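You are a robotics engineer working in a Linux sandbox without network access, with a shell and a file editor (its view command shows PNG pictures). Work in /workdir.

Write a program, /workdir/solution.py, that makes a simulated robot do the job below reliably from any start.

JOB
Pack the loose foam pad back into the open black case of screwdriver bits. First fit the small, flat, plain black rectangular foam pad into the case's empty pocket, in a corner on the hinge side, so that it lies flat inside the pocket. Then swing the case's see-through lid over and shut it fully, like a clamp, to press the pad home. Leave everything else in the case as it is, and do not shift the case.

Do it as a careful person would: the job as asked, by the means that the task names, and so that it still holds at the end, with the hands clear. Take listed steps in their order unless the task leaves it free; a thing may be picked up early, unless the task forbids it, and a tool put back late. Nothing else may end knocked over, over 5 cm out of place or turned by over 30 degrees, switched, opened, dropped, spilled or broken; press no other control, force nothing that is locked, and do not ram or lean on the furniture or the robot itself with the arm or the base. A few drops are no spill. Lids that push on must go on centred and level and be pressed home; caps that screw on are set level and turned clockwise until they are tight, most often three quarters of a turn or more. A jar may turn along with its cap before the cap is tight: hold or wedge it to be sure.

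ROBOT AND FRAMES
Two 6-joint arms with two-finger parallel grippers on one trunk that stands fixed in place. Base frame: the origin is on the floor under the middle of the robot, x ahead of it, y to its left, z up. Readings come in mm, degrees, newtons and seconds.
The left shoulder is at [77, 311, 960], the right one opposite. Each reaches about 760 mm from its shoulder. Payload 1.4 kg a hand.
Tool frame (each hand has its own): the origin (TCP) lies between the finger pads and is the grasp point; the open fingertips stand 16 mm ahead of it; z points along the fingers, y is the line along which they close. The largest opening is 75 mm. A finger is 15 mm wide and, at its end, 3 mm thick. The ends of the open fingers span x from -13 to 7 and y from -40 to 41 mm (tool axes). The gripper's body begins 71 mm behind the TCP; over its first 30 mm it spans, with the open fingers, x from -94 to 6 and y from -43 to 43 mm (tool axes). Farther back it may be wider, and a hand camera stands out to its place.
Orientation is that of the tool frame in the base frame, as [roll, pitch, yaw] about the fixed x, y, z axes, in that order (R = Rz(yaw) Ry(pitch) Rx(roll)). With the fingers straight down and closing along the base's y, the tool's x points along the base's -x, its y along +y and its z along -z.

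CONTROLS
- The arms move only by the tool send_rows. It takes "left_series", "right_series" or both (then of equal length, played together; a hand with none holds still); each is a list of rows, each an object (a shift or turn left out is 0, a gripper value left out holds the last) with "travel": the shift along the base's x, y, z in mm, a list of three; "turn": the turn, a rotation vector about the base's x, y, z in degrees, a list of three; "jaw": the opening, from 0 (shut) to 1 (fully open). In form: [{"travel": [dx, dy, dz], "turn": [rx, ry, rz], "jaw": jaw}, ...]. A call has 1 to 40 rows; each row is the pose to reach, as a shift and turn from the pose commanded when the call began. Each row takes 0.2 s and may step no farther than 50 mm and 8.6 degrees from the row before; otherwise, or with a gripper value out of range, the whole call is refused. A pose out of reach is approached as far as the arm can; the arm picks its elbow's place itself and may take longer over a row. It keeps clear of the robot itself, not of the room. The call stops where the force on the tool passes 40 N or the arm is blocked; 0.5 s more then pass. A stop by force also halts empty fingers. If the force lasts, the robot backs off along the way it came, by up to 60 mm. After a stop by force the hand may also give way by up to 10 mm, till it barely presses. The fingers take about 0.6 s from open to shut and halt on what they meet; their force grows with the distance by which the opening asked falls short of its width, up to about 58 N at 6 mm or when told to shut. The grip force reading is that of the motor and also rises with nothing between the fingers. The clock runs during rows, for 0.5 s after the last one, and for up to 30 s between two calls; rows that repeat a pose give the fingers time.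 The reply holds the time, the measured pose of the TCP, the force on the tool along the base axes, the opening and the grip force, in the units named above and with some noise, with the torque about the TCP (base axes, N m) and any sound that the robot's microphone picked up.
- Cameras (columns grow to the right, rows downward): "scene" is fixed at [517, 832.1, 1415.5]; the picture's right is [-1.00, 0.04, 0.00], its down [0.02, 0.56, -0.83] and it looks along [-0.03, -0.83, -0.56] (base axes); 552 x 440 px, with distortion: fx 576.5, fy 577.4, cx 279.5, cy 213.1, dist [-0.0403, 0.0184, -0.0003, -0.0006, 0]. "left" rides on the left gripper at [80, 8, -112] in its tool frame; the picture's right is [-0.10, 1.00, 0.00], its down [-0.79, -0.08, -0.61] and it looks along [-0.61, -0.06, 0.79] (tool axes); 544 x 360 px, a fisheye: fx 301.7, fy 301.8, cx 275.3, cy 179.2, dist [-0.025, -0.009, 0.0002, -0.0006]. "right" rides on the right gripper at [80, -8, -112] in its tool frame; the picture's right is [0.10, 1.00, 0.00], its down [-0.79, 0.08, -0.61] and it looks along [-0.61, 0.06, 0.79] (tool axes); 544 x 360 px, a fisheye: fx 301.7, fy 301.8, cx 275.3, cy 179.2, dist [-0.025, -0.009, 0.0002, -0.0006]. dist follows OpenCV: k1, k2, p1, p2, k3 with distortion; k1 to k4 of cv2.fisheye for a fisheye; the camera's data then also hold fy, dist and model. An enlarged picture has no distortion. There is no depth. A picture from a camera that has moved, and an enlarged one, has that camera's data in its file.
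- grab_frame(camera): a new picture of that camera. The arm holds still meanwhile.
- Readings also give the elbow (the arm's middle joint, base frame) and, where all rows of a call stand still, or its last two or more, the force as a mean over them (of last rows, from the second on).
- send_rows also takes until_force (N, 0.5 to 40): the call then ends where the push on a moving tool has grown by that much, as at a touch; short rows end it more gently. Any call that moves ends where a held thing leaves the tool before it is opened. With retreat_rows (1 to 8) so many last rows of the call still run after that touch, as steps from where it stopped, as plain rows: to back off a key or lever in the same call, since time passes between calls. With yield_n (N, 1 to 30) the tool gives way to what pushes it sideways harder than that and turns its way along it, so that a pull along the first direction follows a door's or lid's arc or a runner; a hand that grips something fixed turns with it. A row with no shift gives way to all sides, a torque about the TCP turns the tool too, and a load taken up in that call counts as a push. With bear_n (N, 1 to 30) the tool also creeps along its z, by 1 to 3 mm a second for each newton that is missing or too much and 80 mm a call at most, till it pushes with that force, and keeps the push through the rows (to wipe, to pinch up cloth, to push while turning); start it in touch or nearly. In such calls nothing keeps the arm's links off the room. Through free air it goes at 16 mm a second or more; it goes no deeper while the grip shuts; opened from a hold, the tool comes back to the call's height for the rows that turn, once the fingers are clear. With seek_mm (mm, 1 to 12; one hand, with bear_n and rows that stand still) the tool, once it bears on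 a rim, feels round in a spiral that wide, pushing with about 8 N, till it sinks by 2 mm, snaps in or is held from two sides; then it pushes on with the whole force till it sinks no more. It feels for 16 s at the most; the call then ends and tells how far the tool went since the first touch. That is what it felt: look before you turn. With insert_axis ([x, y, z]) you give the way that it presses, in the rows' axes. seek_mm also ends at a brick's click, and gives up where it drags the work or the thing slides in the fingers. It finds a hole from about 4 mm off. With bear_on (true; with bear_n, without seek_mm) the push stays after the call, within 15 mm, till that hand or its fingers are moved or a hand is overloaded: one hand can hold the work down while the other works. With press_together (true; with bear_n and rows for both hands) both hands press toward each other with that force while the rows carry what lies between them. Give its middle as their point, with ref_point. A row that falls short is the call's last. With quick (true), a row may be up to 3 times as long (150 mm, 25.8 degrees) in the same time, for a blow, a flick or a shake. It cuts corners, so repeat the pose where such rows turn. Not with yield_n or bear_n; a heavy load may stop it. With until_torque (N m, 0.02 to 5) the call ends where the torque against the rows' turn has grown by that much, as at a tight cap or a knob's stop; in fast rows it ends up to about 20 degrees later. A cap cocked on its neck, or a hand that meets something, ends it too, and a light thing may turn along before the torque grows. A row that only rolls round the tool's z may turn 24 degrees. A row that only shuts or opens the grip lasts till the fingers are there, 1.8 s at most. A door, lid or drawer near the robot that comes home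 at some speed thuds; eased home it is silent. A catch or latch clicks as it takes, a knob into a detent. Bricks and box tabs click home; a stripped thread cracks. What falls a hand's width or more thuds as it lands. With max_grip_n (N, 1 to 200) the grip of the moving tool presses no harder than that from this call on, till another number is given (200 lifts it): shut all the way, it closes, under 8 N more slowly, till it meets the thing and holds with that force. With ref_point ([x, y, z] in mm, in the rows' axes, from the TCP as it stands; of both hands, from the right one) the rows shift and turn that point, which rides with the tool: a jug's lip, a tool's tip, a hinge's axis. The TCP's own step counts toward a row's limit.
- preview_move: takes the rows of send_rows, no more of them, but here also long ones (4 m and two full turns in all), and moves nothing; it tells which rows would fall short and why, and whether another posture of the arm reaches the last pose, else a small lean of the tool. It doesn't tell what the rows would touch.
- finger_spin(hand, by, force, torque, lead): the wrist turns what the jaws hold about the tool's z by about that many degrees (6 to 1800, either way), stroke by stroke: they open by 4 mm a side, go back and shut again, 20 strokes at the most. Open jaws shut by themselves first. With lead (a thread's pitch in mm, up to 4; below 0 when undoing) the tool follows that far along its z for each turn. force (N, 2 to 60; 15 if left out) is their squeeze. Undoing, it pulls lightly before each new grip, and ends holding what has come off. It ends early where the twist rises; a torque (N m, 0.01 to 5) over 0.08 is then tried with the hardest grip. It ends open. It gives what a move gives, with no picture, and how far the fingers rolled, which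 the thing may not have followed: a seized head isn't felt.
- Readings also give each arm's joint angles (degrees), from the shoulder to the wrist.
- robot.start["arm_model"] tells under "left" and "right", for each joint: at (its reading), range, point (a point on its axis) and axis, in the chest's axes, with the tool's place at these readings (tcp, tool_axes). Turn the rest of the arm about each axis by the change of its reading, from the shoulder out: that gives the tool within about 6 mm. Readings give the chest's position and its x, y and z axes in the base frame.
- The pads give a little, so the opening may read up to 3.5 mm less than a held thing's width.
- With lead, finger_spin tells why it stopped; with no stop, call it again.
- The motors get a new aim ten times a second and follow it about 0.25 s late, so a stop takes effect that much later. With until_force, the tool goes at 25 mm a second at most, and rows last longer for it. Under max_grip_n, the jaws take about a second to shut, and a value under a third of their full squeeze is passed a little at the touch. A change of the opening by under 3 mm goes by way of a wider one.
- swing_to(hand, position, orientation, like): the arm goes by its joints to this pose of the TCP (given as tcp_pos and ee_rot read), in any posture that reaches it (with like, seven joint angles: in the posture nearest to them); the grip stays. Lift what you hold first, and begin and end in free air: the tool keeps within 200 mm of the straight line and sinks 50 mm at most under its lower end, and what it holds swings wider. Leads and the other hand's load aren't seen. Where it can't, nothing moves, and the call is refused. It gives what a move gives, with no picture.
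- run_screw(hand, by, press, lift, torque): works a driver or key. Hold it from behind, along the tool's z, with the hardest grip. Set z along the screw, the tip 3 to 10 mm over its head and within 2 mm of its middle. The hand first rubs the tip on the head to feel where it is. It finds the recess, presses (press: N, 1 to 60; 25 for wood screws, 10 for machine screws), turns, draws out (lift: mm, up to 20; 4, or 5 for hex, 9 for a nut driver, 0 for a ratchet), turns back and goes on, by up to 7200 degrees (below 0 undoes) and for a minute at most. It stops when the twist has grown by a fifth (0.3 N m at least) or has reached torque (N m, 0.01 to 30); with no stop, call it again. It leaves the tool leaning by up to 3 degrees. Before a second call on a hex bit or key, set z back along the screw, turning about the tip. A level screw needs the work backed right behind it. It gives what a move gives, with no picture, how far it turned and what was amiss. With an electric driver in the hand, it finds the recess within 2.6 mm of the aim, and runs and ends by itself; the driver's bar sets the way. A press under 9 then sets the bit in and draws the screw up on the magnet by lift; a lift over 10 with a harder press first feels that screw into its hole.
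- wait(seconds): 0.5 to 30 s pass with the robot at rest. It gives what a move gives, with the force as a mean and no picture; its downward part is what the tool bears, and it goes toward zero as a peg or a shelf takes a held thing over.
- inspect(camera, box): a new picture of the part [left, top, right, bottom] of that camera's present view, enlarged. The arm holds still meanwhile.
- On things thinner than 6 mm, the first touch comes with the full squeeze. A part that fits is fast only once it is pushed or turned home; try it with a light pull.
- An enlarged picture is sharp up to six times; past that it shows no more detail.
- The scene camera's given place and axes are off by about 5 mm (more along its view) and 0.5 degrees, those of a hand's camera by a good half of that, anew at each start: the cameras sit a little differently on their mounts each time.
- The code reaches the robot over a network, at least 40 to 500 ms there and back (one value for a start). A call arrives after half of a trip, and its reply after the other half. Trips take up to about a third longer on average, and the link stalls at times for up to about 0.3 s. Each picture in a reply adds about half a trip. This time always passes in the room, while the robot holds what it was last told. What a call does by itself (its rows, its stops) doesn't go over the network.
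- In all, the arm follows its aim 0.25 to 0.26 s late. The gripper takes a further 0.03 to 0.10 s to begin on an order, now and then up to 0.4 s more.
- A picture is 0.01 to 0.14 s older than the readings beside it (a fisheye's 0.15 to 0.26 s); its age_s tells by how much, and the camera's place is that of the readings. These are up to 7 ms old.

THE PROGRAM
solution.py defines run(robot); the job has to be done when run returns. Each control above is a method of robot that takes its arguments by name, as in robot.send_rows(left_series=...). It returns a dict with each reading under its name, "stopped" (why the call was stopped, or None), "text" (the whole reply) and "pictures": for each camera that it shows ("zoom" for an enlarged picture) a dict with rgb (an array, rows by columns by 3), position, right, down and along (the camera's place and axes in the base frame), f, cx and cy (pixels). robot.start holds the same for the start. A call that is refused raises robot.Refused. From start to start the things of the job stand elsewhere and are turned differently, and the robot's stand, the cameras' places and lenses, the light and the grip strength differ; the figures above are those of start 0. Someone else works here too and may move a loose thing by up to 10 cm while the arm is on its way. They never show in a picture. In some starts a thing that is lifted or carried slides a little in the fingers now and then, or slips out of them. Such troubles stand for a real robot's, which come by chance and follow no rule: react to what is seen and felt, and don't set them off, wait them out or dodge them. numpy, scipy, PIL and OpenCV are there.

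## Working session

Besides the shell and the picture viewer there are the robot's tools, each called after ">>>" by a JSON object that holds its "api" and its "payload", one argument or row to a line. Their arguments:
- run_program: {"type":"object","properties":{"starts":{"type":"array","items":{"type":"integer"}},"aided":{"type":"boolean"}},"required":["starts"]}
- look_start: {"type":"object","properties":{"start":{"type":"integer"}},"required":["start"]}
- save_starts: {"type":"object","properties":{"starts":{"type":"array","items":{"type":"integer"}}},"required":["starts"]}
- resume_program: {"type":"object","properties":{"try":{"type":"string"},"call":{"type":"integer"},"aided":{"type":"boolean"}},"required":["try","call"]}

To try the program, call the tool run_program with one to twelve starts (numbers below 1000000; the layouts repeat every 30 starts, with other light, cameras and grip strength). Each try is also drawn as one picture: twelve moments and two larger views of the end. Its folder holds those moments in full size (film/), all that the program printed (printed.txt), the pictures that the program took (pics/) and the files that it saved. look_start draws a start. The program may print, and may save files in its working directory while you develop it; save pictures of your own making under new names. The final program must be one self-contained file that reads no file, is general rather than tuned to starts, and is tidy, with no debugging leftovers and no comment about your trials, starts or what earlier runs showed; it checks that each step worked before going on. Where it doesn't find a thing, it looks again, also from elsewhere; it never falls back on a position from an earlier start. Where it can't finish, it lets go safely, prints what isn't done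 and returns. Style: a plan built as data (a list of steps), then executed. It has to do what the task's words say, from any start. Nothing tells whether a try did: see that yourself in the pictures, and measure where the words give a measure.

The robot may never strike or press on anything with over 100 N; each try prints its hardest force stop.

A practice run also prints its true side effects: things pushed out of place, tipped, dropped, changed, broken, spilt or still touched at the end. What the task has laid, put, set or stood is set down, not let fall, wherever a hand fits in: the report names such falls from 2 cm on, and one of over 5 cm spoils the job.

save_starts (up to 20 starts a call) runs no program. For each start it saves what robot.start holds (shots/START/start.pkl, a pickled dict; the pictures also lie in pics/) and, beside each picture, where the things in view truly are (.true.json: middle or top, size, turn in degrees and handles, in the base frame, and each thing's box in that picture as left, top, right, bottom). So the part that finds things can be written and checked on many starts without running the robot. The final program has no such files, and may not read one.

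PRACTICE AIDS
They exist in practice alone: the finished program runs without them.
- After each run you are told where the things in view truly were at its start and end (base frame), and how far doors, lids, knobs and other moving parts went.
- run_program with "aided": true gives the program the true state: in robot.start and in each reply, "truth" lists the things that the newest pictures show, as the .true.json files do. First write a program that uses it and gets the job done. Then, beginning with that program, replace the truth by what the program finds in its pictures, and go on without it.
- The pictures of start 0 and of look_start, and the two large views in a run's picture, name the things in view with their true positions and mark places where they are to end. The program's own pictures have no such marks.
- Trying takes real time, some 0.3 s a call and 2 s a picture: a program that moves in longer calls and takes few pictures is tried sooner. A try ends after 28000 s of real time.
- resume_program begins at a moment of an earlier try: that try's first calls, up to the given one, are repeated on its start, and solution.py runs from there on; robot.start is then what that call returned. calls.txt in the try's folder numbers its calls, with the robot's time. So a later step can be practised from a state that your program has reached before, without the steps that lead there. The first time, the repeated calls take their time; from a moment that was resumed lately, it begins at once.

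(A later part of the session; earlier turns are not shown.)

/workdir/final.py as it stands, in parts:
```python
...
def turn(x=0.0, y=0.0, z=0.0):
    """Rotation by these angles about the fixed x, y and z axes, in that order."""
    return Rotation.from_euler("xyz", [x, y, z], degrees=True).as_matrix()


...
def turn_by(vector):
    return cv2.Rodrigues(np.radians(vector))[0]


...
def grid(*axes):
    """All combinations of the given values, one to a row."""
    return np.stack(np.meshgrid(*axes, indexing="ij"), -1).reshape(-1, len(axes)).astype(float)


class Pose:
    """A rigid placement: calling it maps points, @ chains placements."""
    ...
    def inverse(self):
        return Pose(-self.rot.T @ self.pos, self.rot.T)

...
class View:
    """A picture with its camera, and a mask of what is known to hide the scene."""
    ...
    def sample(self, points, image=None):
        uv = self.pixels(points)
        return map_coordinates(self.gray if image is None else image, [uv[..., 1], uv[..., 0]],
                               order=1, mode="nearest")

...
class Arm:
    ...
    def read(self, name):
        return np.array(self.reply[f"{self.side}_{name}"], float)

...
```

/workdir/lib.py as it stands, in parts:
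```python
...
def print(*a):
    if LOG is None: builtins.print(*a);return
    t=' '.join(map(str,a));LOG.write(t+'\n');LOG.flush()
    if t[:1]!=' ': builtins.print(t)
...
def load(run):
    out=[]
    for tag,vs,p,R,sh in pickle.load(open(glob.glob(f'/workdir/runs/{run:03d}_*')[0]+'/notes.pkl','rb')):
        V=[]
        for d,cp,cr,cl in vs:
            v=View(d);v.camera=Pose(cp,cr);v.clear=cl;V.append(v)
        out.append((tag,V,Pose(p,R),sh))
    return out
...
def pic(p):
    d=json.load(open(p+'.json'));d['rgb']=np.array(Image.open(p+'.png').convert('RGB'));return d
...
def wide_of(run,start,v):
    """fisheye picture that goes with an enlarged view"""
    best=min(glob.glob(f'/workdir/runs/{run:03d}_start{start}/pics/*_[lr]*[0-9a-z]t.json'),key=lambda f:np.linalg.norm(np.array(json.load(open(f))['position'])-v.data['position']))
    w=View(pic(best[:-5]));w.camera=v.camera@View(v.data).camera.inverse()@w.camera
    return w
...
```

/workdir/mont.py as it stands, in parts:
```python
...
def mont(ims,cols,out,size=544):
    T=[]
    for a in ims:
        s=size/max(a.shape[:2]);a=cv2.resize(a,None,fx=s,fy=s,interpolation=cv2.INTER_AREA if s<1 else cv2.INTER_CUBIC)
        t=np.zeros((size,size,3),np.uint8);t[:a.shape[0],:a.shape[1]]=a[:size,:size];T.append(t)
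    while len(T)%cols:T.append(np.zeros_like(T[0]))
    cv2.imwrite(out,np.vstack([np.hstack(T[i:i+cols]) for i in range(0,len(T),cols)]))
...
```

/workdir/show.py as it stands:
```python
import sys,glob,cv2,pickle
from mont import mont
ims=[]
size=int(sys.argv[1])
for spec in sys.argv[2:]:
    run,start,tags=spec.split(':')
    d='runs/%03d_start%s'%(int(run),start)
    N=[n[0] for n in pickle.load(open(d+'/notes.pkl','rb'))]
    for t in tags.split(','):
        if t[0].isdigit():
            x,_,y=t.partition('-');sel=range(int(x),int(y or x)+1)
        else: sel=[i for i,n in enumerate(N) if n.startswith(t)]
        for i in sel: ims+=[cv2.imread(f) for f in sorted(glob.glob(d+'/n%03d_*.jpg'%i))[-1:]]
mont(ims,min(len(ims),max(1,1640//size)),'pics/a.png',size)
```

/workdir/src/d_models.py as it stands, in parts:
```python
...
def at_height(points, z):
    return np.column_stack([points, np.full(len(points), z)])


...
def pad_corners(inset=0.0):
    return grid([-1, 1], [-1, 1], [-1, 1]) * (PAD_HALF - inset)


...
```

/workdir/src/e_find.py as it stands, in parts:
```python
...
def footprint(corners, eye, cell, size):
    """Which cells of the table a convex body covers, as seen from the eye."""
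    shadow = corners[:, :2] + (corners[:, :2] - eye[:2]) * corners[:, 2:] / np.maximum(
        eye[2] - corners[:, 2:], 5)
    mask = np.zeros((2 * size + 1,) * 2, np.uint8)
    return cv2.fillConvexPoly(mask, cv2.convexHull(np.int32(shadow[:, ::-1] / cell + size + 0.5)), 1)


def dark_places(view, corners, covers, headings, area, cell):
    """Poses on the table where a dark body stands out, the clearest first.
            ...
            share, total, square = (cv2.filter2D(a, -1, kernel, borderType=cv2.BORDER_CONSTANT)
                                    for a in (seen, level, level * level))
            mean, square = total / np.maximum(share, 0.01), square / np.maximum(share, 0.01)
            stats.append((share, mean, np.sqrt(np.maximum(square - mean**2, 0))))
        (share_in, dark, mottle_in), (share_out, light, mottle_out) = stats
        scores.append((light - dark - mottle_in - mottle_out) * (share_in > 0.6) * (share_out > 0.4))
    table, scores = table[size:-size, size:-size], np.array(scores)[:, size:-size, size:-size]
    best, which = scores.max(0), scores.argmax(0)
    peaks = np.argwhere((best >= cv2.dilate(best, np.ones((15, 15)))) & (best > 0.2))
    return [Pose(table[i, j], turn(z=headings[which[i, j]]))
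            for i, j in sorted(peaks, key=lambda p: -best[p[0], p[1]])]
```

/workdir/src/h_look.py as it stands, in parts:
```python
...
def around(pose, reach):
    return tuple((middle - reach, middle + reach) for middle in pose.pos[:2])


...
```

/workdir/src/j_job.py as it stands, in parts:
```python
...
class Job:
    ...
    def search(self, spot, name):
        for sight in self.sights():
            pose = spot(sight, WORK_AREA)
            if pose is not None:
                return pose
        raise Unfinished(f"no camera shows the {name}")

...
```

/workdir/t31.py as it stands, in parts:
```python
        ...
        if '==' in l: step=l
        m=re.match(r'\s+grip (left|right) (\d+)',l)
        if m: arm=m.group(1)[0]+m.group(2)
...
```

>>> {"api": "run_program", "payload": {
  "starts": [45,46,47,48,49,50,51,52,53,54,55,56]
}}

```text
start 45: the program ran to its end; ended at 314 s after 148 calls; force stops 0; side effects: none; picture: runs/034_start45/film.png
truly, at the start (base frame, mm): foam pad middle [552.0, 183.0, 724.0], turned -80.0 degrees; bit case pocket top [542.0, 10.0, 723.0], turned -90.0 degrees; bit case lid middle [607.0, -50.0, 778.0], turned to 123.8 degrees (shut 0.0, open 180.0); bit case middle [521.0, -60.0, 731.0], turned -90.0 degrees; small opening pick middle [490.0, 11.0, 733.0], turned -90.0 degrees; bit magnetiser middle [497.0, 10.0, 727.0], turned -90.0 degrees; blue brush middle [370.0, 613.0, 723.0], turned -82.0 degrees; plastic spudger middle [410.0, 610.0, 722.0], turned -94.0 degrees; power adapter middle [625.0, -50.0, 749.0], turned 0.0 degrees; alcohol pad middle [490.0, 600.0, 734.0], turned -90.0 degrees; microfibre cloth middle [424.0, 798.0, 721.0]
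truly, at the end (base frame, mm): foam pad middle [552.0, 183.0, 724.0], turned -80.0 degrees; bit case pocket top [542.0, 10.0, 723.0], turned -90.0 degrees; bit case lid middle [607.0, -50.0, 778.0], turned to 123.8 degrees (shut 0.0, open 180.0); blue brush middle [370.0, 613.0, 723.0], turned -82.0 degrees; plastic spudger middle [410.0, 610.0, 722.0], turned -94.0 degrees; alcohol pad middle [490.0, 600.0, 734.0], turned -90.0 degrees; solid state drive middle [470.0, -700.0, 727.0], turned -92.0 degrees; laptop battery middle [380.0, -740.0, 728.0], turned -89.0 degrees; flat bit middle [532.0, -121.0, 737.0], turned -90.0 degrees; square bit middle [520.0, -105.0, 737.0], turned -90.0 degrees; flat bit middle [532.0, -113.0, 737.0], turned -90.0 degrees; flat bit middle [544.0, -121.0, 737.0], turned -90.0 degrees
truly, parts that move: bit case lid turns from 0 (shut) to 180 (open) degrees: 123.8 at the start, 123.8 to 123.8 on the way, 123.8 at the end
reach for the pad: the hand camera does not show the pad
reach for the pad: the hand camera does not show the pad
reach for the pad: the hand camera does not show the pad
reach for the pad: the hand camera does not show the pad
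reach for the pad: the hand camera does not show the pad
reach for the pad: the hand camera does not show the pad
reach for the pad: the hand camera does not show the pad
reach for the pad: the hand camera does not show the pad
reach for the pad: the hand camera does not show the pad
reach for the pad: the hand camera does not show the pad
reach for the pad: the hand camera does not show the pad
reach for the pad: the hand camera does not show the pad
reach for the pad: the hand camera does not show the pad
Not done: find the case; find the pad; find room to grip the pad; reach for the pad; grip the pad; bring the pad to the case; lower the pad into the pocket; let go of the pad; feel that the pad lies flat; look at the case afresh; swing the lid over; shut the lid fully

start 46: the program ran to its end; ended at 173 s after 130 calls; force stops 0; side effects: none; picture: runs/034_start46/film.png
truly, at the start (base frame, mm): foam pad middle [557.0, 39.0, 724.0], turned 73.0 degrees; bit case pocket top [592.0, -90.0, 723.0], turned -90.0 degrees; bit case lid middle [657.0, -150.0, 778.0], turned to 123.8 degrees (shut 0.0, open 180.0); small opening pick middle [540.0, -89.0, 733.0], turned -90.0 degrees; bit magnetiser middle [547.0, -90.0, 727.0], turned -90.0 degrees; cross bit middle [533.0, -117.0, 737.0], turned -90.0 degrees; square bit middle [533.0, -189.0, 737.0], turned -90.0 degrees; hex bit middle [533.0, -181.0, 737.0], turned -90.0 degrees; square bit middle [533.0, -197.0, 737.0], turned -90.0 degrees; hex bit middle [533.0, -173.0, 737.0], turned -90.0 degrees; square bit middle [533.0, -205.0, 737.0], turned -90.0 degrees; hex bit middle [533.0, -165.0, 737.0], turned -90.0 degrees; star bit middle [533.0, -157.0, 737.0], turned -90.0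 degrees; flat bit middle [533.0, -221.0, 737.0], turned -90.0 degrees; star bit middle [533.0, -149.0, 737.0], turned -90.0 degrees; cross bit middle [545.0, -125.0, 737.0], turned -90.0 degrees
truly, at the end (base frame, mm): foam pad middle [592.0, -90.0, 727.0], turned 89.0 degrees; bit case pocket top [593.0, -90.0, 723.0], turned -90.0 degrees; bit case lid middle [569.0, -150.0, 753.0], turned to -0.0 degrees (shut 0.0, open 180.0); blue brush middle [420.0, 513.0, 723.0], turned -82.0 degrees; plastic spudger middle [460.0, 510.0, 722.0], turned -94.0 degrees; alcohol pad middle [540.0, 500.0, 734.0], turned -90.0 degrees; flat bit middle [533.0, -220.0, 737.0], turned -90.0 degrees; flat bit middle [533.0, -212.0, 737.0], turned -90.0 degrees; flat bit middle [545.0, -220.0, 737.0], turned -90.0 degrees; square bit middle [533.0, -204.0, 737.0], turned -90.0 degrees; flat bit middle [545.0, -212.0, 737.0], turned -90.0 degrees; square bit middle [533.0, -196.0, 737.0], turned -90.0 degrees; flat bit middle [558.0, -221.0, 737.0], turned -90.0 degrees; square bit middle [545.0, -204.0, 737.0], turned -90.0 degrees; square bit middle [533.0, -188.0, 737.0], turned -90.0 degrees; flat bit middle [558.0, -213.0, 737.0], turned -90.0 degrees
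truly, parts that move: bit case lid turns from 0 (shut) to 180 (open) degrees: 123.8 at the start, -0 to 123.8 on the way, -0 at the end
bring the pad to the case: the pad needs another grip

start 47: the program ran to its end; ended at 121 s after 97 calls; force stops 0; side effects: none; picture: runs/034_start47/film.png
truly, at the start (base frame, mm): foam pad middle [417.0, 112.0, 724.0], turned -146.0 degrees; bit case pocket top [492.0, -40.0, 723.0], turned -90.0 degrees; bit case lid middle [557.0, -100.0, 778.0], turned to 123.8 degrees (shut 0.0, open 180.0); small opening pick middle [440.0, -39.0, 733.0], turned -90.0 degrees; bit case middle [471.0, -110.0, 731.0], turned -90.0 degrees; bit magnetiser middle [447.0, -40.0, 727.0], turned -90.0 degrees; power adapter middle [575.0, -100.0, 749.0], turned 0.0 degrees
truly, at the end (base frame, mm): foam pad middle [491.0, -39.0, 727.0], turned -90.0 degrees; bit case pocket top [492.0, -40.0, 723.0], turned -90.0 degrees; bit case lid middle [469.0, -100.0, 753.0], turned to -0.0 degrees (shut 0.0, open 180.0); blue brush middle [320.0, 563.0, 723.0], turned -82.0 degrees; plastic spudger middle [360.0, 560.0, 722.0], turned -94.0 degrees; alcohol pad middle [440.0, 550.0, 734.0], turned -90.0 degrees; flat bit middle [433.0, -171.0, 737.0], turned -90.0 degrees; flat bit middle [445.0, -171.0, 737.0], turned -90.0 degrees; flat bit middle [433.0, -163.0, 737.0], turned -90.0 degrees; flat bit middle [457.0, -171.0, 737.0], turned -90.0 degrees; flat bit middle [445.0, -163.0, 737.0], turned -90.0 degrees; square bit middle [433.0, -155.0, 737.0], turned -90.0 degrees; flat bit middle [457.0, -163.0, 737.0], turned -90.0 degrees; square bit middle [445.0, -155.0, 737.0], turned -90.0 degrees;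 flat bit middle [470.0, -171.0, 737.0], turned -90.0 degrees; square bit middle [433.0, -147.0, 737.0], turned -90.0 degrees
truly, parts that move: bit case lid turns from 0 (shut) to 180 (open) degrees: 123.8 at the start, -0 to 123.9 on the way, -0 at the end

start 48: the program ran to its end; ended at 128 s after 95 calls; force stops 0; side effects: none; picture: runs/034_start48/film.png
truly, at the start (base frame, mm): foam pad middle [494.0, 279.0, 724.0], turned -30.0 degrees; bit case pocket top [542.0, 10.0, 723.0], turned -90.0 degrees; bit case lid middle [607.0, -50.0, 778.0], turned to 123.8 degrees (shut 0.0, open 180.0); small opening pick middle [490.0, 11.0, 733.0], turned -90.0 degrees; bit case middle [521.0, -60.0, 731.0], turned -90.0 degrees; bit magnetiser middle [497.0, 10.0, 727.0], turned -90.0 degrees; blue brush middle [370.0, 613.0, 723.0], turned -82.0 degrees; plastic spudger middle [410.0, 610.0, 722.0], turned -94.0 degrees; alcohol pad middle [490.0, 600.0, 734.0], turned -90.0 degrees; power adapter middle [625.0, -50.0, 749.0], turned 0.0 degrees; microfibre cloth middle [424.0, 798.0, 721.0]
truly, at the end (base frame, mm): foam pad middle [542.0, 10.0, 727.0], turned -90.0 degrees; bit case pocket top [542.0, 10.0, 723.0], turned -90.0 degrees; bit case lid middle [518.0, -50.0, 753.0], turned to -0.0 degrees (shut 0.0, open 180.0); blue brush middle [370.0, 613.0, 723.0], turned -82.0 degrees; plastic spudger middle [410.0, 610.0, 722.0], turned -94.0 degrees; alcohol pad middle [490.0, 600.0, 734.0], turned -90.0 degrees; flat bit middle [483.0, -121.0, 737.0], turned -90.0 degrees; flat bit middle [483.0, -113.0, 737.0], turned -90.0 degrees; flat bit middle [495.0, -121.0, 737.0], turned -90.0 degrees; square bit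 middle [483.0, -105.0, 737.0], turned -90.0 degrees; flat bit middle [495.0, -113.0, 737.0], turned -90.0 degrees; flat bit middle [507.0, -121.0, 737.0], turned -90.0 degrees; square bit middle [495.0, -105.0, 737.0], turned -90.0 degrees; square bit middle [483.0, -97.0, 737.0], turned -90.0 degrees; flat bit middle [507.0, -113.0, 737.0], turned -90.0 degrees; flat bit middle [520.0, -121.0, 737.0], turned -90.0 degrees
truly, parts that move: bit case lid turns from 0 (shut) to 180 (open) degrees: 123.8 at the start, -0 to 123.8 on the way, -0 at the end

start 49: the program ran to its end; ended at 146 s after 108 calls; force stops 0; side effects: none; picture: runs/034_start49/film.png
truly, at the start (base frame, mm): foam pad middle [478.0, 260.0, 724.0], turned 80.0 degrees; bit case pocket top [492.0, 10.0, 723.0], turned -90.0 degrees; bit case lid middle [557.0, -50.0, 778.0], turned to 123.8 degrees (shut 0.0, open 180.0); bit case middle [471.0, -60.0, 731.0], turned -90.0 degrees; small opening pick middle [440.0, 11.0, 733.0], turned -90.0 degrees; bit magnetiser middle [447.0, 10.0, 727.0], turned -90.0 degrees; power adapter middle [575.0, -50.0, 749.0], turned 0.0 degrees
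truly, at the end (base frame, mm): foam pad middle [491.0, 11.0, 727.0], turned 90.0 degrees; bit case pocket top [492.0, 10.0, 723.0], turned -90.0 degrees; bit case lid middle [469.0, -50.0, 753.0], turned to -0.0 degrees (shut 0.0, open 180.0); blue brush middle [320.0, 613.0, 723.0], turned -82.0 degrees; plastic spudger middle [360.0, 610.0, 722.0], turned -94.0 degrees; alcohol pad middle [440.0, 600.0, 734.0], turned -90.0 degrees; flat bit middle [433.0, -121.0, 737.0], turned -90.0 degrees; flat bit middle [445.0, -121.0, 737.0], turned -90.0 degrees; flat bit middle [433.0, -113.0, 737.0], turned -90.0 degrees; flat bit middle [457.0, -121.0, 737.0], turned -90.0 degrees; flat bit middle [445.0, -113.0, 737.0], turned -90.0 degrees; square bit middle [433.0, -105.0, 737.0], turned -90.0 degrees; flat bit middle [470.0, -121.0, 737.0], turned -90.0 degrees; flat bit middle [457.0, -113.0, 737.0], turned -90.0 degrees; square bit middle [445.0, -105.0, 737.0], turned -90.0 degrees; square bit middle [433.0, -97.0, 737.0], turned -90.0 degrees
truly, parts that move: bit case lid turns from 0 (shut) to 180 (open) degrees: 123.8 at the start, -0 to 123.8 on the way, -0 at the end
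grip the pad: the pad is not where it should be

start 50: the program ran to its end; ended at 185 s after 149 calls; force stops 0; side effects: none; picture: runs/034_start50/film.png
truly, at the start (base frame, mm): foam pad middle [544.0, 147.0, 724.0], turned -46.0 degrees; bit case pocket top [542.0, -90.0, 723.0], turned -90.0 degrees; bit case lid middle [607.0, -150.0, 778.0], turned to 123.8 degrees (shut 0.0, open 180.0); bit case middle [521.0, -160.0, 731.0], turned -90.0 degrees; blue brush middle [370.0, 513.0, 723.0], turned -82.0 degrees; small opening pick middle [490.0, -89.0, 733.0], turned -90.0 degrees; bit magnetiser middle [497.0, -90.0, 727.0], turned -90.0 degrees; plastic spudger middle [410.0, 510.0, 722.0], turned -94.0 degrees; power adapter middle [625.0, -150.0, 749.0], turned 0.0 degrees; alcohol pad middle [490.0, 500.0, 734.0], turned -90.0 degrees; microfibre cloth middle [424.0, 698.0, 721.0]
truly, at the end (base frame, mm): foam pad middle [542.0, -91.0, 727.0], turned -90.0 degrees; bit case pocket top [543.0, -90.0, 723.0], turned -90.0 degrees; bit case lid middle [519.0, -150.0, 753.0], turned to -0.0 degrees (shut 0.0, open 180.0); blue brush middle [370.0, 513.0, 723.0], turned -82.0 degrees; plastic spudger middle [410.0, 510.0, 722.0], turned -94.0 degrees; alcohol pad middle [490.0, 500.0, 734.0], turned -90.0 degrees; flat bit middle [483.0, -220.0, 737.0], turned -90.0 degrees; flat bit middle [483.0, -212.0, 737.0], turned -90.0 degrees; flat bit middle [496.0, -220.0, 737.0], turned -90.0 degrees; square bit middle [483.0, -204.0, 737.0], turned -90.0 degrees; flat bit middle [496.0, -212.0, 737.0], turned -90.0 degrees; square bit middle [483.0, -196.0, 737.0], turned -90.0 degrees; flat bit middle [508.0, -220.0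, 737.0], turned -90.0 degrees; square bit middle [496.0, -204.0, 737.0], turned -90.0 degrees; square bit middle [483.0, -188.0, 737.0], turned -90.0 degrees; flat bit middle [508.0, -212.0, 737.0], turned -90.0 degrees
truly, parts that move: bit case lid turns from 0 (shut) to 180 (open) degrees: 123.8 at the start, -0 to 123.8 on the way, -0 at the end; near controller right stick turns from -22 (shut) to 22 (open) degrees: -0 at the start, -0 to -0 on the way, -0 at the end; near controller left stick turns from -22 (shut) to 22 (open) degrees: -0 at the start, -0 to -0 on the way, -0 at the end
bring the pad to the case: the pad needs another grip

start 51: the program ran to its end; ended at 148 s after 109 calls; force stops 0; side effects: none; picture: runs/034_start51/film.png
truly, at the start (base frame, mm): foam pad middle [471.0, -49.0, 724.0], turned -24.0 degrees; bit case pocket top [592.0, -90.0, 723.0], turned -90.0 degrees; bit case lid middle [657.0, -150.0, 778.0], turned to 123.8 degrees (shut 0.0, open 180.0); square bit middle [582.0, -189.0, 737.0], turned -90.0 degrees; bit case middle [571.0, -160.0, 731.0], turned -90.0 degrees; small opening pick middle [540.0, -89.0, 733.0], turned -90.0 degrees; bit magnetiser middle [547.0, -90.0, 727.0], turned -90.0 degrees; power adapter middle [675.0, -150.0, 749.0], turned 0.0 degrees
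truly, at the end (base frame, mm): foam pad middle [594.0, -90.0, 727.0], turned -90.0 degrees; bit case pocket top [594.0, -90.0, 723.0], turned -90.0 degrees; bit case lid middle [569.0, -150.0, 753.0], turned to -0.0 degrees (shut 0.0, open 180.0); blue brush middle [420.0, 513.0, 723.0], turned -82.0 degrees; plastic spudger middle [460.0, 510.0, 722.0], turned -94.0 degrees; alcohol pad middle [540.0, 500.0, 734.0], turned -90.0 degrees; flat bit middle [534.0, -220.0, 737.0], turned -90.0 degrees; flat bit middle [534.0, -212.0, 737.0], turned -90.0 degrees; flat bit middle [546.0, -220.0, 737.0], turned -90.0 degrees; square bit middle [534.0, -204.0, 737.0], turned -90.0 degrees; flat bit middle [546.0, -212.0, 737.0], turned -90.0 degrees; square bit middle [534.0, -196.0, 737.0], turned -90.0 degrees; square bit middle [546.0, -204.0, 737.0], turned -90.0 degrees; flat bit middle [558.0, -220.0, 737.0], turned -90.0 degrees; square bit middle [534.0, -188.0, 737.0], turned -90.0 degrees; flat bit middle [558.0, -212.0, 737.0], turned -90.0 degrees
truly, parts that move: bit case lid turns from 0 (shut) to 180 (open) degrees: 123.8 at the start, -0 to 123.8 on the way, -0 at the end

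start 52: the program ran to its end; ended at 132 s after 87 calls; force stops 0; side effects: none; picture: runs/034_start52/film.png
truly, at the start (base frame, mm): foam pad middle [423.0, 47.0, 724.0], turned -133.0 degrees; bit case pocket top [542.0, -90.0, 723.0], turned -90.0 degrees; bit case lid middle [607.0, -150.0, 778.0], turned to 123.8 degrees (shut 0.0, open 180.0); blue brush middle [370.0, 513.0, 723.0], turned -82.0 degrees; plastic spudger middle [410.0, 510.0, 722.0], turned -94.0 degrees; alcohol pad middle [490.0, 500.0, 734.0], turned -90.0 degrees; small opening pick middle [490.0, -89.0, 733.0], turned -90.0 degrees; bit case middle [521.0, -160.0, 731.0], turned -90.0 degrees; bit magnetiser middle [497.0, -90.0, 727.0], turned -90.0 degrees; microfibre cloth middle [424.0, 698.0, 721.0]; power adapter middle [625.0, -150.0, 749.0], turned 0.0 degrees; star pillow middle [663.0, 745.0, 755.0]
truly, at the end (base frame, mm): foam pad middle [543.0, -89.0, 727.0], turned 89.0 degrees; bit case pocket top [542.0, -90.0, 723.0], turned -90.0 degrees; bit case lid middle [518.0, -149.0, 753.0], turned to -0.0 degrees (shut 0.0, open 180.0); blue brush middle [370.0, 513.0, 723.0], turned -82.0 degrees; plastic spudger middle [410.0, 510.0, 722.0], turned -94.0 degrees; alcohol pad middle [490.0, 500.0, 734.0], turned -90.0 degrees; flat bit middle [483.0, -220.0, 737.0], turned -90.0 degrees; flat bit middle [483.0, -212.0, 737.0], turned -90.0 degrees; flat bit middle [495.0, -220.0, 737.0], turned -90.0 degrees; square bit middle [483.0, -204.0, 737.0], turned -90.0 degrees; flat bit middle [495.0, -212.0, 737.0], turned -90.0 degrees; square bit middle [483.0, -196.0, 737.0], turned -90.0 degrees; flat bit middle [507.0, -220.0, 737.0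], turned -90.0 degrees; square bit middle [495.0, -204.0, 737.0], turned -90.0 degrees; square bit middle [483.0, -188.0, 737.0], turned -90.0 degrees; flat bit middle [507.0, -212.0, 737.0], turned -90.0 degrees
truly, parts that move: bit case lid turns from 0 (shut) to 180 (open) degrees: 123.8 at the start, -0 to 123.9 on the way, -0 at the end

start 53: the program ran to its end; ended at 119 s after 92 calls; force stops 0; side effects: none; picture: runs/034_start53/film.png
truly, at the start (base frame, mm): foam pad middle [444.0, 140.0, 724.0], turned 76.0 degrees; bit case pocket top [492.0, -90.0, 723.0], turned -90.0 degrees; bit case lid middle [557.0, -150.0, 778.0], turned to 123.8 degrees (shut 0.0, open 180.0); blue brush middle [320.0, 513.0, 723.0], turned -82.0 degrees; plastic spudger middle [360.0, 510.0, 722.0], turned -94.0 degrees; small opening pick middle [440.0, -89.0, 733.0], turned -90.0 degrees; alcohol pad middle [440.0, 500.0, 734.0], turned -90.0 degrees; bit magnetiser middle [447.0, -90.0, 727.0], turned -90.0 degrees; bit case middle [471.0, -160.0, 731.0], turned -90.0 degrees; power adapter middle [575.0, -150.0, 749.0], turned 0.0 degrees; microfibre cloth middle [374.0, 698.0, 721.0]
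truly, at the end (base frame, mm): foam pad middle [492.0, -91.0, 727.0], turned 90.0 degrees; bit case pocket top [492.0, -90.0, 723.0], turned -90.0 degrees; bit case lid middle [469.0, -150.0, 753.0], turned to -0.0 degrees (shut 0.0, open 180.0); blue brush middle [320.0, 513.0, 723.0], turned -82.0 degrees; plastic spudger middle [360.0, 510.0, 722.0], turned -94.0 degrees; alcohol pad middle [440.0, 500.0, 734.0], turned -90.0 degrees; flat bit middle [433.0, -221.0, 737.0], turned -90.0 degrees; flat bit middle [433.0, -213.0, 737.0], turned -90.0 degrees; flat bit middle [445.0, -221.0, 737.0], turned -90.0 degrees; square bit middle [433.0, -205.0, 737.0], turned -90.0 degrees; flat bit middle [445.0, -213.0, 737.0], turned -90.0 degrees; flat bit middle [457.0, -221.0, 737.0], turned -90.0 degrees; square bit middle [433.0, -197.0, 737.0], turned -90.0 degrees; square bit middle [445.0, -205.0, 737.0], turned -90.0 degrees; flat bit middle [457.0, -213.0, 737.0], turned -90.0 degrees; flat bit middle [470.0, -221.0, 737.0], turned -90.0 degrees
truly, parts that move: bit case lid turns from 0 (shut) to 180 (open) degrees: 123.8 at the start, -0 to 123.8 on the way, -0 at the end

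start 54: the program ran to its end; ended at 174 s after 147 calls; force stops 0; side effects: none; picture: runs/034_start54/film.png
truly, at the start (base frame, mm): foam pad middle [392.0, 86.0, 724.0], turned -53.0 degrees; bit case pocket top [492.0, -90.0, 723.0], turned -90.0 degrees; bit case lid middle [557.0, -150.0, 778.0], turned to 123.8 degrees (shut 0.0, open 180.0); bit case middle [471.0, -160.0, 731.0], turned -90.0 degrees; small opening pick middle [440.0, -89.0, 733.0], turned -90.0 degrees; bit magnetiser middle [447.0, -90.0, 727.0], turned -90.0 degrees; power adapter middle [575.0, -150.0, 749.0], turned 0.0 degrees
truly, at the end (base frame, mm): foam pad middle [491.0, -90.0, 727.0], turned -90.0 degrees; bit case pocket top [492.0, -90.0, 723.0], turned -90.0 degrees; bit case lid middle [468.0, -150.0, 753.0], turned to -0.0 degrees (shut 0.0, open 180.0); blue brush middle [320.0, 513.0, 723.0], turned -82.0 degrees; plastic spudger middle [360.0, 510.0, 722.0], turned -94.0 degrees; alcohol pad middle [440.0, 500.0, 734.0], turned -90.0 degrees; flat bit middle [433.0, -221.0, 737.0], turned -90.0 degrees; flat bit middle [433.0, -213.0, 737.0], turned -90.0 degrees; flat bit middle [445.0, -221.0, 737.0], turned -90.0 degrees; square bit middle [433.0, -205.0, 737.0], turned -90.0 degrees; flat bit middle [445.0, -213.0, 737.0], turned -90.0 degrees; flat bit middle [457.0, -221.0, 737.0], turned -90.0 degrees; square bit middle [433.0, -197.0, 737.0], turned -90.0 degrees; square bit middle [445.0, -205.0, 737.0], turned -90.0 degrees; flat bit middle [457.0, -213.0, 737.0], turned -90.0 degrees; flat bit middle [470.0, -221.0, 737.0], turned -90.0 degrees
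truly, parts that move: bit case lid turns from 0 (shut) to 180 (open) degrees: 123.8 at the start, -0 to 123.9 on the way, -0 at the end
bring the pad to the case: the hand camera does not show the case

start 55: the program ran to its end; ended at 182 s after 119 calls; force stops 0; side effects: none; picture: runs/034_start55/film.png
truly, at the start (base frame, mm): foam pad middle [462.0, 135.0, 724.0], turned 91.0 degrees; bit case pocket top [492.0, -40.0, 723.0], turned -90.0 degrees; bit case lid middle [557.0, -100.0, 778.0], turned to 123.8 degrees (shut 0.0, open 180.0); flat bit middle [433.0, -171.0, 737.0], turned -90.0 degrees; flat bit middle [433.0, -163.0, 737.0], turned -90.0 degrees; square bit middle [433.0, -147.0, 737.0], turned -90.0 degrees; square bit middle [433.0, -139.0, 737.0], turned -90.0 degrees; hex bit middle [433.0, -131.0, 737.0], turned -90.0 degrees; flat bit middle [445.0, -171.0, 737.0], turned -90.0 degrees; flat bit middle [445.0, -163.0, 737.0], turned -90.0 degrees; hex bit middle [433.0, -123.0, 737.0], turned -90.0 degrees; square bit middle [445.0, -155.0, 737.0], turned -90.0 degrees; square bit middle [445.0, -147.0, 737.0], turned -90.0 degrees; square bit middle [445.0, -139.0, 737.0], turned -90.0 degrees; hex bit middle [433.0, -115.0, 737.0], turned -90.0 degrees; hex bit middle [445.0, -131.0, 737.0], turned -90.0 degrees
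truly, at the end (base frame, mm): foam pad middle [491.0, -40.0, 727.0], turned 90.0 degrees; bit case pocket top [492.0, -40.0, 723.0], turned -90.0 degrees; bit case lid middle [469.0, -100.0, 753.0], turned to -0.0 degrees (shut 0.0, open 180.0); blue brush middle [320.0, 563.0, 723.0], turned -82.0 degrees; plastic spudger middle [360.0, 560.0, 722.0], turned -94.0 degrees; alcohol pad middle [440.0, 550.0, 734.0], turned -90.0 degrees; flat bit middle [433.0, -171.0, 737.0], turned -90.0 degrees; flat bit middle [445.0, -171.0, 737.0], turned -90.0 degrees; flat bit middle [433.0, -163.0, 737.0], turned -90.0 degrees; flat bit middle [445.0, -163.0, 737.0], turned -90.0 degrees; flat bit middle [457.0, -171.0, 737.0], turned -90.0 degrees; square bit middle [433.0, -155.0, 737.0], turned -90.0 degrees; flat bit middle [457.0, -163.0, 737.0], turned -90.0 degrees; square bit middle [445.0, -155.0, 737.0], turned -90.0 degrees; flat bit middle [470.0, -171.0, 737.0], turned -90.0 degrees; square bit middle [433.0, -147.0, 737.0], turned -90.0 degrees
truly, parts that move: bit case lid turns from 0 (shut) to 180 (open) degrees: 123.8 at the start, -0 to 123.8 on the way, -0 at the end
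grip the pad: the pad is not where it should be

start 56: the program ran to its end; ended at 252 s after 197 calls; force stops 0; side effects: none; picture: runs/034_start56/film.png
truly, at the start (base frame, mm): foam pad middle [500.0, 116.0, 724.0], turned 173.0 degrees; bit case pocket top [492.0, -90.0, 723.0], turned -90.0 degrees; bit case lid middle [557.0, -150.0, 778.0], turned to 123.8 degrees (shut 0.0, open 180.0); blue brush middle [320.0, 513.0, 723.0], turned -82.0 degrees; plastic spudger middle [360.0, 510.0, 722.0], turned -94.0 degrees; alcohol pad middle [440.0, 500.0, 734.0], turned -90.0 degrees; bit case middle [471.0, -160.0, 731.0], turned -90.0 degrees; small opening pick middle [440.0, -89.0, 733.0], turned -90.0 degrees; bit magnetiser middle [447.0, -90.0, 727.0], turned -90.0 degrees; power adapter middle [575.0, -150.0, 749.0], turned 0.0 degrees; microfibre cloth middle [374.0, 698.0, 721.0]
truly, at the end (base frame, mm): foam pad middle [493.0, -90.0, 727.0], turned 90.0 degrees; bit case pocket top [493.0, -90.0, 723.0], turned -90.0 degrees; bit case lid middle [469.0, -150.0, 753.0], turned to -0.0 degrees (shut 0.0, open 180.0); blue brush middle [320.0, 513.0, 723.0], turned -82.0 degrees; plastic spudger middle [360.0, 510.0, 722.0], turned -94.0 degrees; alcohol pad middle [440.0, 500.0, 734.0], turned -90.0 degrees; flat bit middle [433.0, -220.0, 737.0], turned -90.0 degrees; flat bit middle [433.0, -212.0, 737.0], turned -90.0 degrees; flat bit middle [445.0, -220.0, 737.0], turned -90.0 degrees; square bit middle [433.0, -204.0, 737.0], turned -90.0 degrees; flat bit middle [445.0, -212.0, 737.0], turned -90.0 degrees; flat bit middle [458.0, -220.0, 737.0], turned -90.0 degrees; square bit middle [433.0, -196.0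, 737.0], turned -90.0 degrees; square bit middle [445.0, -204.0, 737.0], turned -90.0 degrees; flat bit middle [458.0, -212.0, 737.0], turned -90.0 degrees; flat bit middle [470.0, -220.0, 737.0], turned -90.0 degrees
truly, parts that move: bit case lid turns from 0 (shut) to 180 (open) degrees: 123.8 at the start, -0 to 123.8 on the way, -0 at the end; near controller left stick turns from -22 (shut) to 22 (open) degrees: -0 at the start, -0 to -0 on the way, -0 at the end
bring the pad to the case: the pad sits askew in the fingers
```

```bash
cd /workdir && sed -n 1,32p runs/034_start45/log.txt | grep -v "lead off" | cut -c1-160; echo ----; grep -B9 -A1 "does not show the case" runs/034_start54/log.txt | cut -c1-160; echo ----; grep -B9 "askew" runs/034_start56/log.txt | cut -c1-160; python show.py 400 34:45:3-8; ls runs/034_start45/pics | head -40 | grep png | tr '\n' ' '
```

```text
    == check the hand cameras check_cameras
  fingers pos [ 366.21 -153.02  941.84] rot [179.83   0.  ] hd -179.7 share 0.74
  fingers pos [258.45 469.83 984.97] rot [179.23   0.  ] hd -179.7 share 0.98
    == find the case find_case
  spot case pos [536.56   2.04 707.62] rot [-0.8  -0.19] hd 0.2 share 0.95
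    label 1.0 8.842754
    == find the pad find_pad
  spot pad pos [548.8  182.11 720.6 ] rot [-0.22 -0.17] hd 10.3 share 0.86
    == find room to grip the pad check_room
    == reach for the pad reach_for_pad
    grip left 38 True
    travel right 0.0 0.0 9
    travel left 0.0 0.0 14
  fingers pos [503.61 173.56 794.81] rot [170.49   0.03] hd -169.8 share 0.63
reach for the pad: the hand camera does not show the pad
    == find the case find_case
    travel left 0.0 0.0 12
  spot case pos [536.58   2.1  707.71] rot [-0.8  -0.25] hd 0.2 share 0.95
    label 1.0 8.862926
    == find the pad find_pad
  spot pad pos [548.8  182.13 720.63] rot [-0.23 -0.17] hd 10.3 share 0.87
    == find room to grip the pad check_room
    == reach for the pad reach_for_pad
    grip left 38 True
    travel left 0.0 0.0 12
  fingers pos [508.86 175.7  796.96] rot [-170.13    0.01] hd -169.6 share 0.63
reach for the pad: the hand camera does not show the pad
    == find the case find_case
    travel left 0.0 0.0 12
  spot case pos [536.56   2.04 707.62] rot [-0.8 -0.2] hd 0.2 share 0.95
----
  track pad pos [390.22  93.1  730.01] rot [0.03 0.01] hd 32.9 share 1.00
    lead off [-0.11 -0.1  -0.06  0.28  0.06  0.01] bias [-0.01 -0.14  0.03 -0.2   0.03  0.05] drag [0.14 0.78 0.22 0.27 0.29 0.24]
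  track pad pos [391.71  93.65 731.01] rot [ 0.84 -0.52] hd 32.9 share 1.00
    grip along 1.1 height 5.6 cant 0.8 gap 30.1 force 12.8
    == bring the pad to the case bring_pad
    travel right 0.0 0.0 13
  track pad pos [439.94 -34.45 766.05] rot [0.32 0.08] hd -0.2 share 1.00
    grip along 1.6 height 5.9 cant 1.0 gap 30.1 force 12.7
  spot case pos [515.11 -96.66 714.24] rot [-3.6   5.39] hd -6.0 share 0.58
bring the pad to the case: the hand camera does not show the case
    == find the case find_case
----
    settle [ 0.29  1.2   0.08  0.22 -0.2   0.03]
  track pad pos [502.57 117.83 729.53] rot [-0.06  0.05] hd 82.0 share 1.00
    lead off [ 0.1  -0.08  0.59 -0.55  0.05  0.1 ] bias [-0.01  0.01 -0.22  0.06 -0.06  0.01] drag [0.14 0.77 0.26 0.2  0.34 0.36]
  track pad pos [499.98 119.21 729.69] rot [-0.2   1.29] hd 82.5 share 1.00
    grip along 1.9 height 4.9 cant 1.2 gap 30.3 force 11.3
    == bring the pad to the case bring_pad
    travel right 0.0 0.0 15
  track pad pos [433.75 -31.82 759.7 ] rot [0.61 4.91] hd -0.1 share 0.94
    grip along 1.2 height 8.1 cant 6.0 gap 30.3 force 11.2
bring the pad to the case: the pad sits askew in the fingers
000_left.png 000_right.png 000_scene.png 001_right.png 002_zoom.png 003_left.png 004_zoom.png 005_scene.png 006_zoom.png 007_scene.png 008_zoom.png 015_left.png 016_zoom.png 017_left.png 020_scene.png 021_zoom.png 022_scene.png 023_zoom.png 029_left.png 030_zoom.png 
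```

View /workdir/pics/a.png

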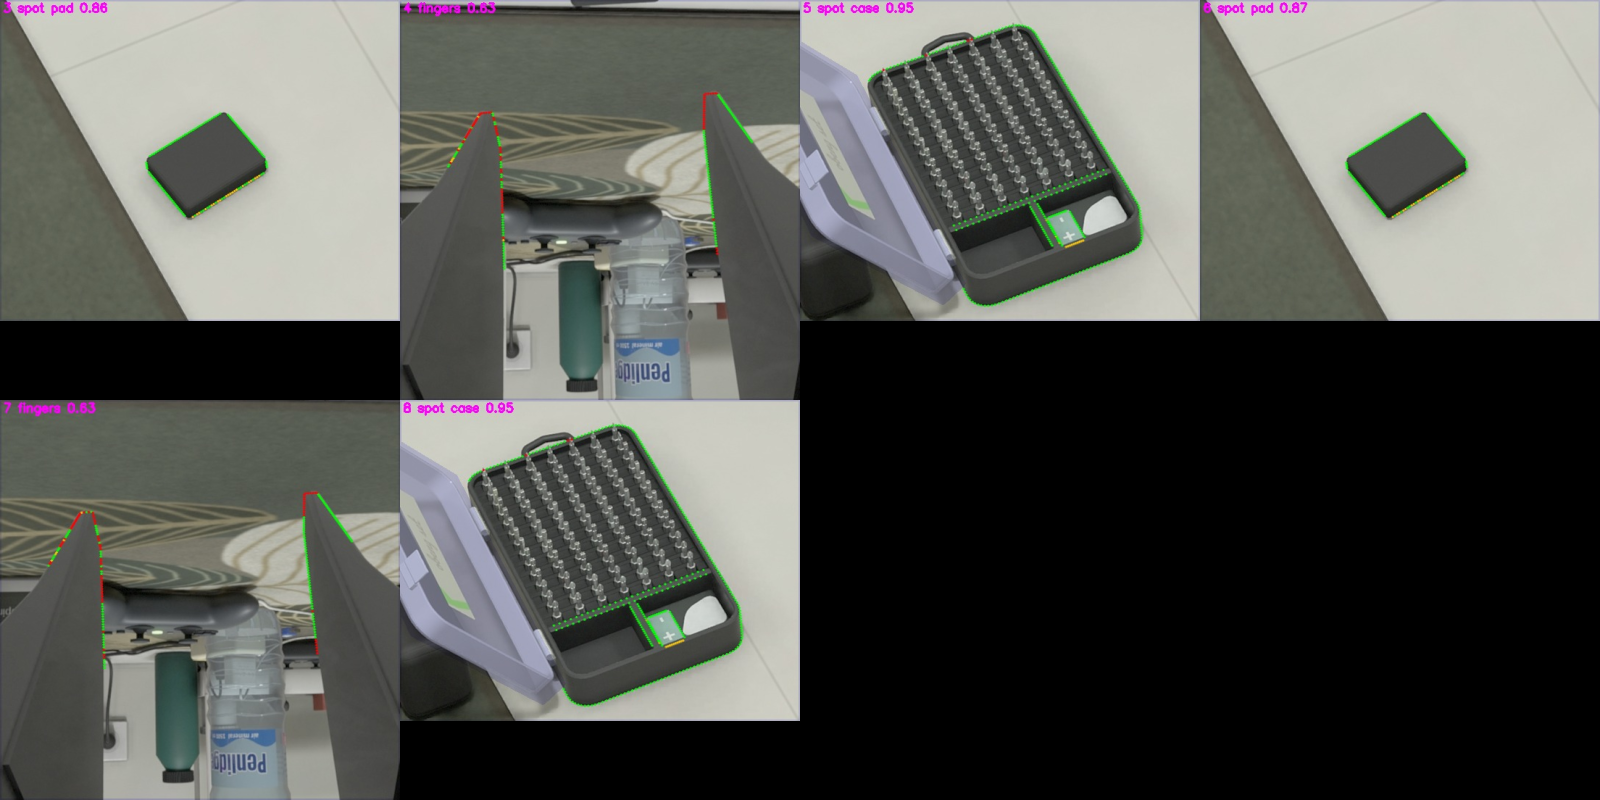

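```bash
cd /workdir && python - <<'E'
import cv2
from mont import mont
mont([cv2.imread('runs/034_start45/pics/017_left.png')],1,'pics/a.png',700)
E
```

```text
(no output)
```

View /workdir/pics/a.png

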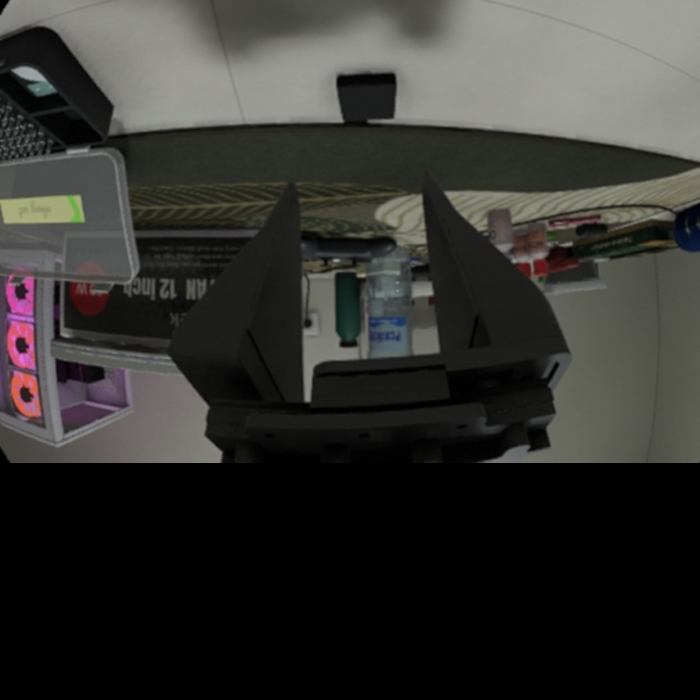

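```bash
cd /workdir && cat > t40.py <<'E'
from lib import *
import lib
v=View(pic('runs/034_start45/pics/017_left'))
print(v.camera.pos,v.camera.rot[:,2])
area=around(Pose([549,182,724]),130)
cell=1.5;corners=Pose([0,0,4.5])(pad_corners())
size=int(np.linalg.norm(corners,axis=1).max()/cell)+20
xs,ys=(np.arange(l-size*cell,h+size*cell,cell) for l,h in area)
table=at_height(grid(xs,ys),TABLE_Z).reshape(len(xs),len(ys),3)
img=v.sample(table)
eye=v.camera.pos-table.mean((0,1))
b=footprint(corners@turn(z=12).T,eye,cell,size)
a=np.uint8(np.clip(img*1.6,0,255));a=cv2.cvtColor(a,cv2.COLOR_GRAY2BGR);a[:b.shape[0],:b.shape[1],2]=b*255
cv2.imwrite('pics/a.png',cv2.resize(a,None,fx=2,fy=2))
import inspect
src=open('src/e_find.py').read().replace('best > 0.2','best > -1').replace('    return [Pose(table','    print([(table[i,j][:2],round(float(best[i,j]),2)) for i,j in sorted(peaks, key=lambda p: -best[p[0], p[1]])[:4]])\n    return [Pose(table')
exec(src,lib.__dict__)
lib.dark_places(v,corners,[],np.arange(0,180,12),area,1.5)
E
OMP_NUM_THREADS=1 python t40.py
```

```text
[371.8 157.1 834.7] [ 0.96  0.11 -0.26]
[(array([464. , 134.5]), 0.15), (array([419.,  52.]), -0.0), (array([419. ,  53.5]), -0.0), (array([419.,  55.]), -0.0)]
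```

View /workdir/pics/a.png

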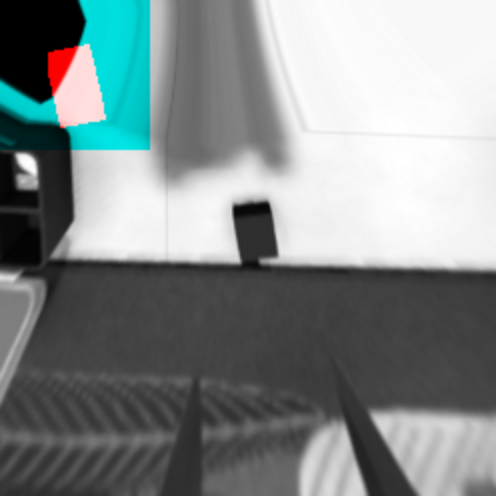

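```bash
cd /workdir && cat > t41.py <<'E'
from lib import *
import lib,re
src=open('src/e_find.py').read().replace('best > 0.2','best > 0.01').replace('return [Pose(table[i, j], turn(z=headings[which[i, j]]))','return [(Pose(table[i, j], turn(z=headings[which[i, j]])),best[i,j])')
exec(src,lib.__dict__)
corners=Pose([0,0,4.5])(pad_corners())
for d in sorted(glob.glob('runs/03[34]_*')):
    L=open(d+'/log.txt').read()
    side,lean=re.search(r'grip (left|right) (\d+)',L).groups()
    pad=np.array(re.search(r'spot pad pos \[(.*?)\]',L).group(1).split(),float)
    F=[f for f in sorted(glob.glob(d+'/pics/*_%s.json'%side)) if int(os.path.basename(f)[:3])>8]
    # the second picture taken low over the table
    F=[f for f in F if json.load(open(f))['position'][2]<935]
    p=pic(F[1][:-5]);out=[]
    for t in(0,4,-4):
        v=View(p);piv=v.camera.pos+v.camera.rot@[0,-5,137]
        nod=Pose(piv)@Pose(rot=turn_by(t*v.camera.rot[:,0]))@Pose(-piv);v.camera=nod@v.camera
        r=lib.dark_places(v,corners,[],np.arange(0,180,12),around(Pose(pad),130),1.5)
        out.append('%.2f %s'%(r[0][1],np.round(nod.inverse()(r[0][0].pos)-pad)[:2]) if r else '-')
    print(d[-2:],side,lean,out)
E
OMP_NUM_THREADS=1 python t41.py; grep "spot case" runs/034_start54/log.txt | cut -c1-120
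```

```text
33 right 38 ['0.80 [-8.  2.]', '0.55 [-13.  -0.]', '0.95 [-4.  4.]']
34 left 20 ['1.18 [-4. -7.]', '1.11 [-5. -6.]', '1.14 [ -2. -11.]']
35 right 23 ['1.03 [ 8. 14.]', '0.84 [ 4. 16.]', '1.12 [11. 13.]']
36 left 35 ['0.75 [4. 0.]', '0.58 [2. 6.]', '0.80 [ 5. -6.]']
37 left 35 ['0.59 [36.  0.]', '0.84 [30.  4.]', '0.35 [37. -0.]']
38 right 35 ['1.10 [10. 11.]', '0.95 [ 5. 13.]', '0.89 [17. 10.]']
39 right 38 ['1.01 [  0. -18.]', '0.77 [ -5. -18.]', '0.94 [  9. -19.]']
40 left 38 ['0.80 [-2. 11.]', '0.63 [-2. 15.]', '0.96 [-4.  4.]']
41 right 38 ['0.87 [  4. -10.]', '0.62 [  2. -14.]', '1.07 [ 5. -5.]']
42 right 38 ['0.87 [-50.  17.]', '0.80 [-50.  17.]', '1.01 [-48.  17.]']
43 left 38 ['1.03 [ 5. 11.]', '0.85 [0. 6.]', '0.93 [11. 15.]']
44 right 26 ['0.83 [-14.  23.]', '0.81 [-14.  17.]', '0.59 [-12.  30.]']
45 left 38 ['0.15 [-85. -48.]', '0.15 [-83. -51.]', '0.15 [-88. -48.]']
46 left 20 ['1.06 [-4. 86.]', '0.98 [-5. 85.]', '1.10 [-3. 85.]']
47 left 35 ['0.66 [ 14. -28.]', '0.76 [ 10. -21.]', '0.33 [ 16. -31.]']
48 left 35 ['0.90 [ 2. -8.]', '0.77 [ -1. -12.]', '0.90 [ 6. -4.]']
49 left 26 ['0.88 [11.  4.]', '0.72 [7. 3.]', '0.96 [16.  2.]']
50 left 20 ['0.99 [-28.  -4.]', '0.87 [-28.  -5.]', '1.16 [-26.  -3.]']
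51 right 38 ['0.99 [-2.  8.]', '0.78 [-5.  2.]', '0.80 [-1. 15.]']
52 right 23 ['1.11 [-7. 21.]', '1.08 [-4. 19.]', '0.90 [-10.  26.]']
53 left 38 ['0.98 [8. 2.]', '0.78 [1. 5.]', '0.93 [15.  1.]']
54 right 20 ['0.99 [14. 24.]', '0.94 [10. 21.]', '0.85 [19. 30.]']
55 left 29 ['0.88 [ 17. -18.]', '0.78 [ 10. -16.]', '0.64 [ 24. -18.]']
56 right 35 ['1.01 [10. 24.]', '0.86 [10. 18.]', '0.51 [11. 34.]']
  spot case pos [ 486.24 -106.54  718.46] rot [-1.23 -0.32] hd -0.2 share 0.90
  spot case pos [515.11 -96.66 714.24] rot [-3.6   5.39] hd -6.0 share 0.58
  spot case pos [ 486.18 -106.62  718.34] rot [-1.24 -0.32] hd -0.2 share 0.90
  spot case pos [488.05 -89.44 724.85] rot [-0.39  0.94] hd -4.8 share 0.71
  spot case pos [ 486.28 -106.3   718.78] rot [-1.18 -0.32] hd -0.2 share 0.91
  spot case pos [495.41 -93.07 715.44] rot [-0.58  0.4 ] hd -3.2 share 0.94
```

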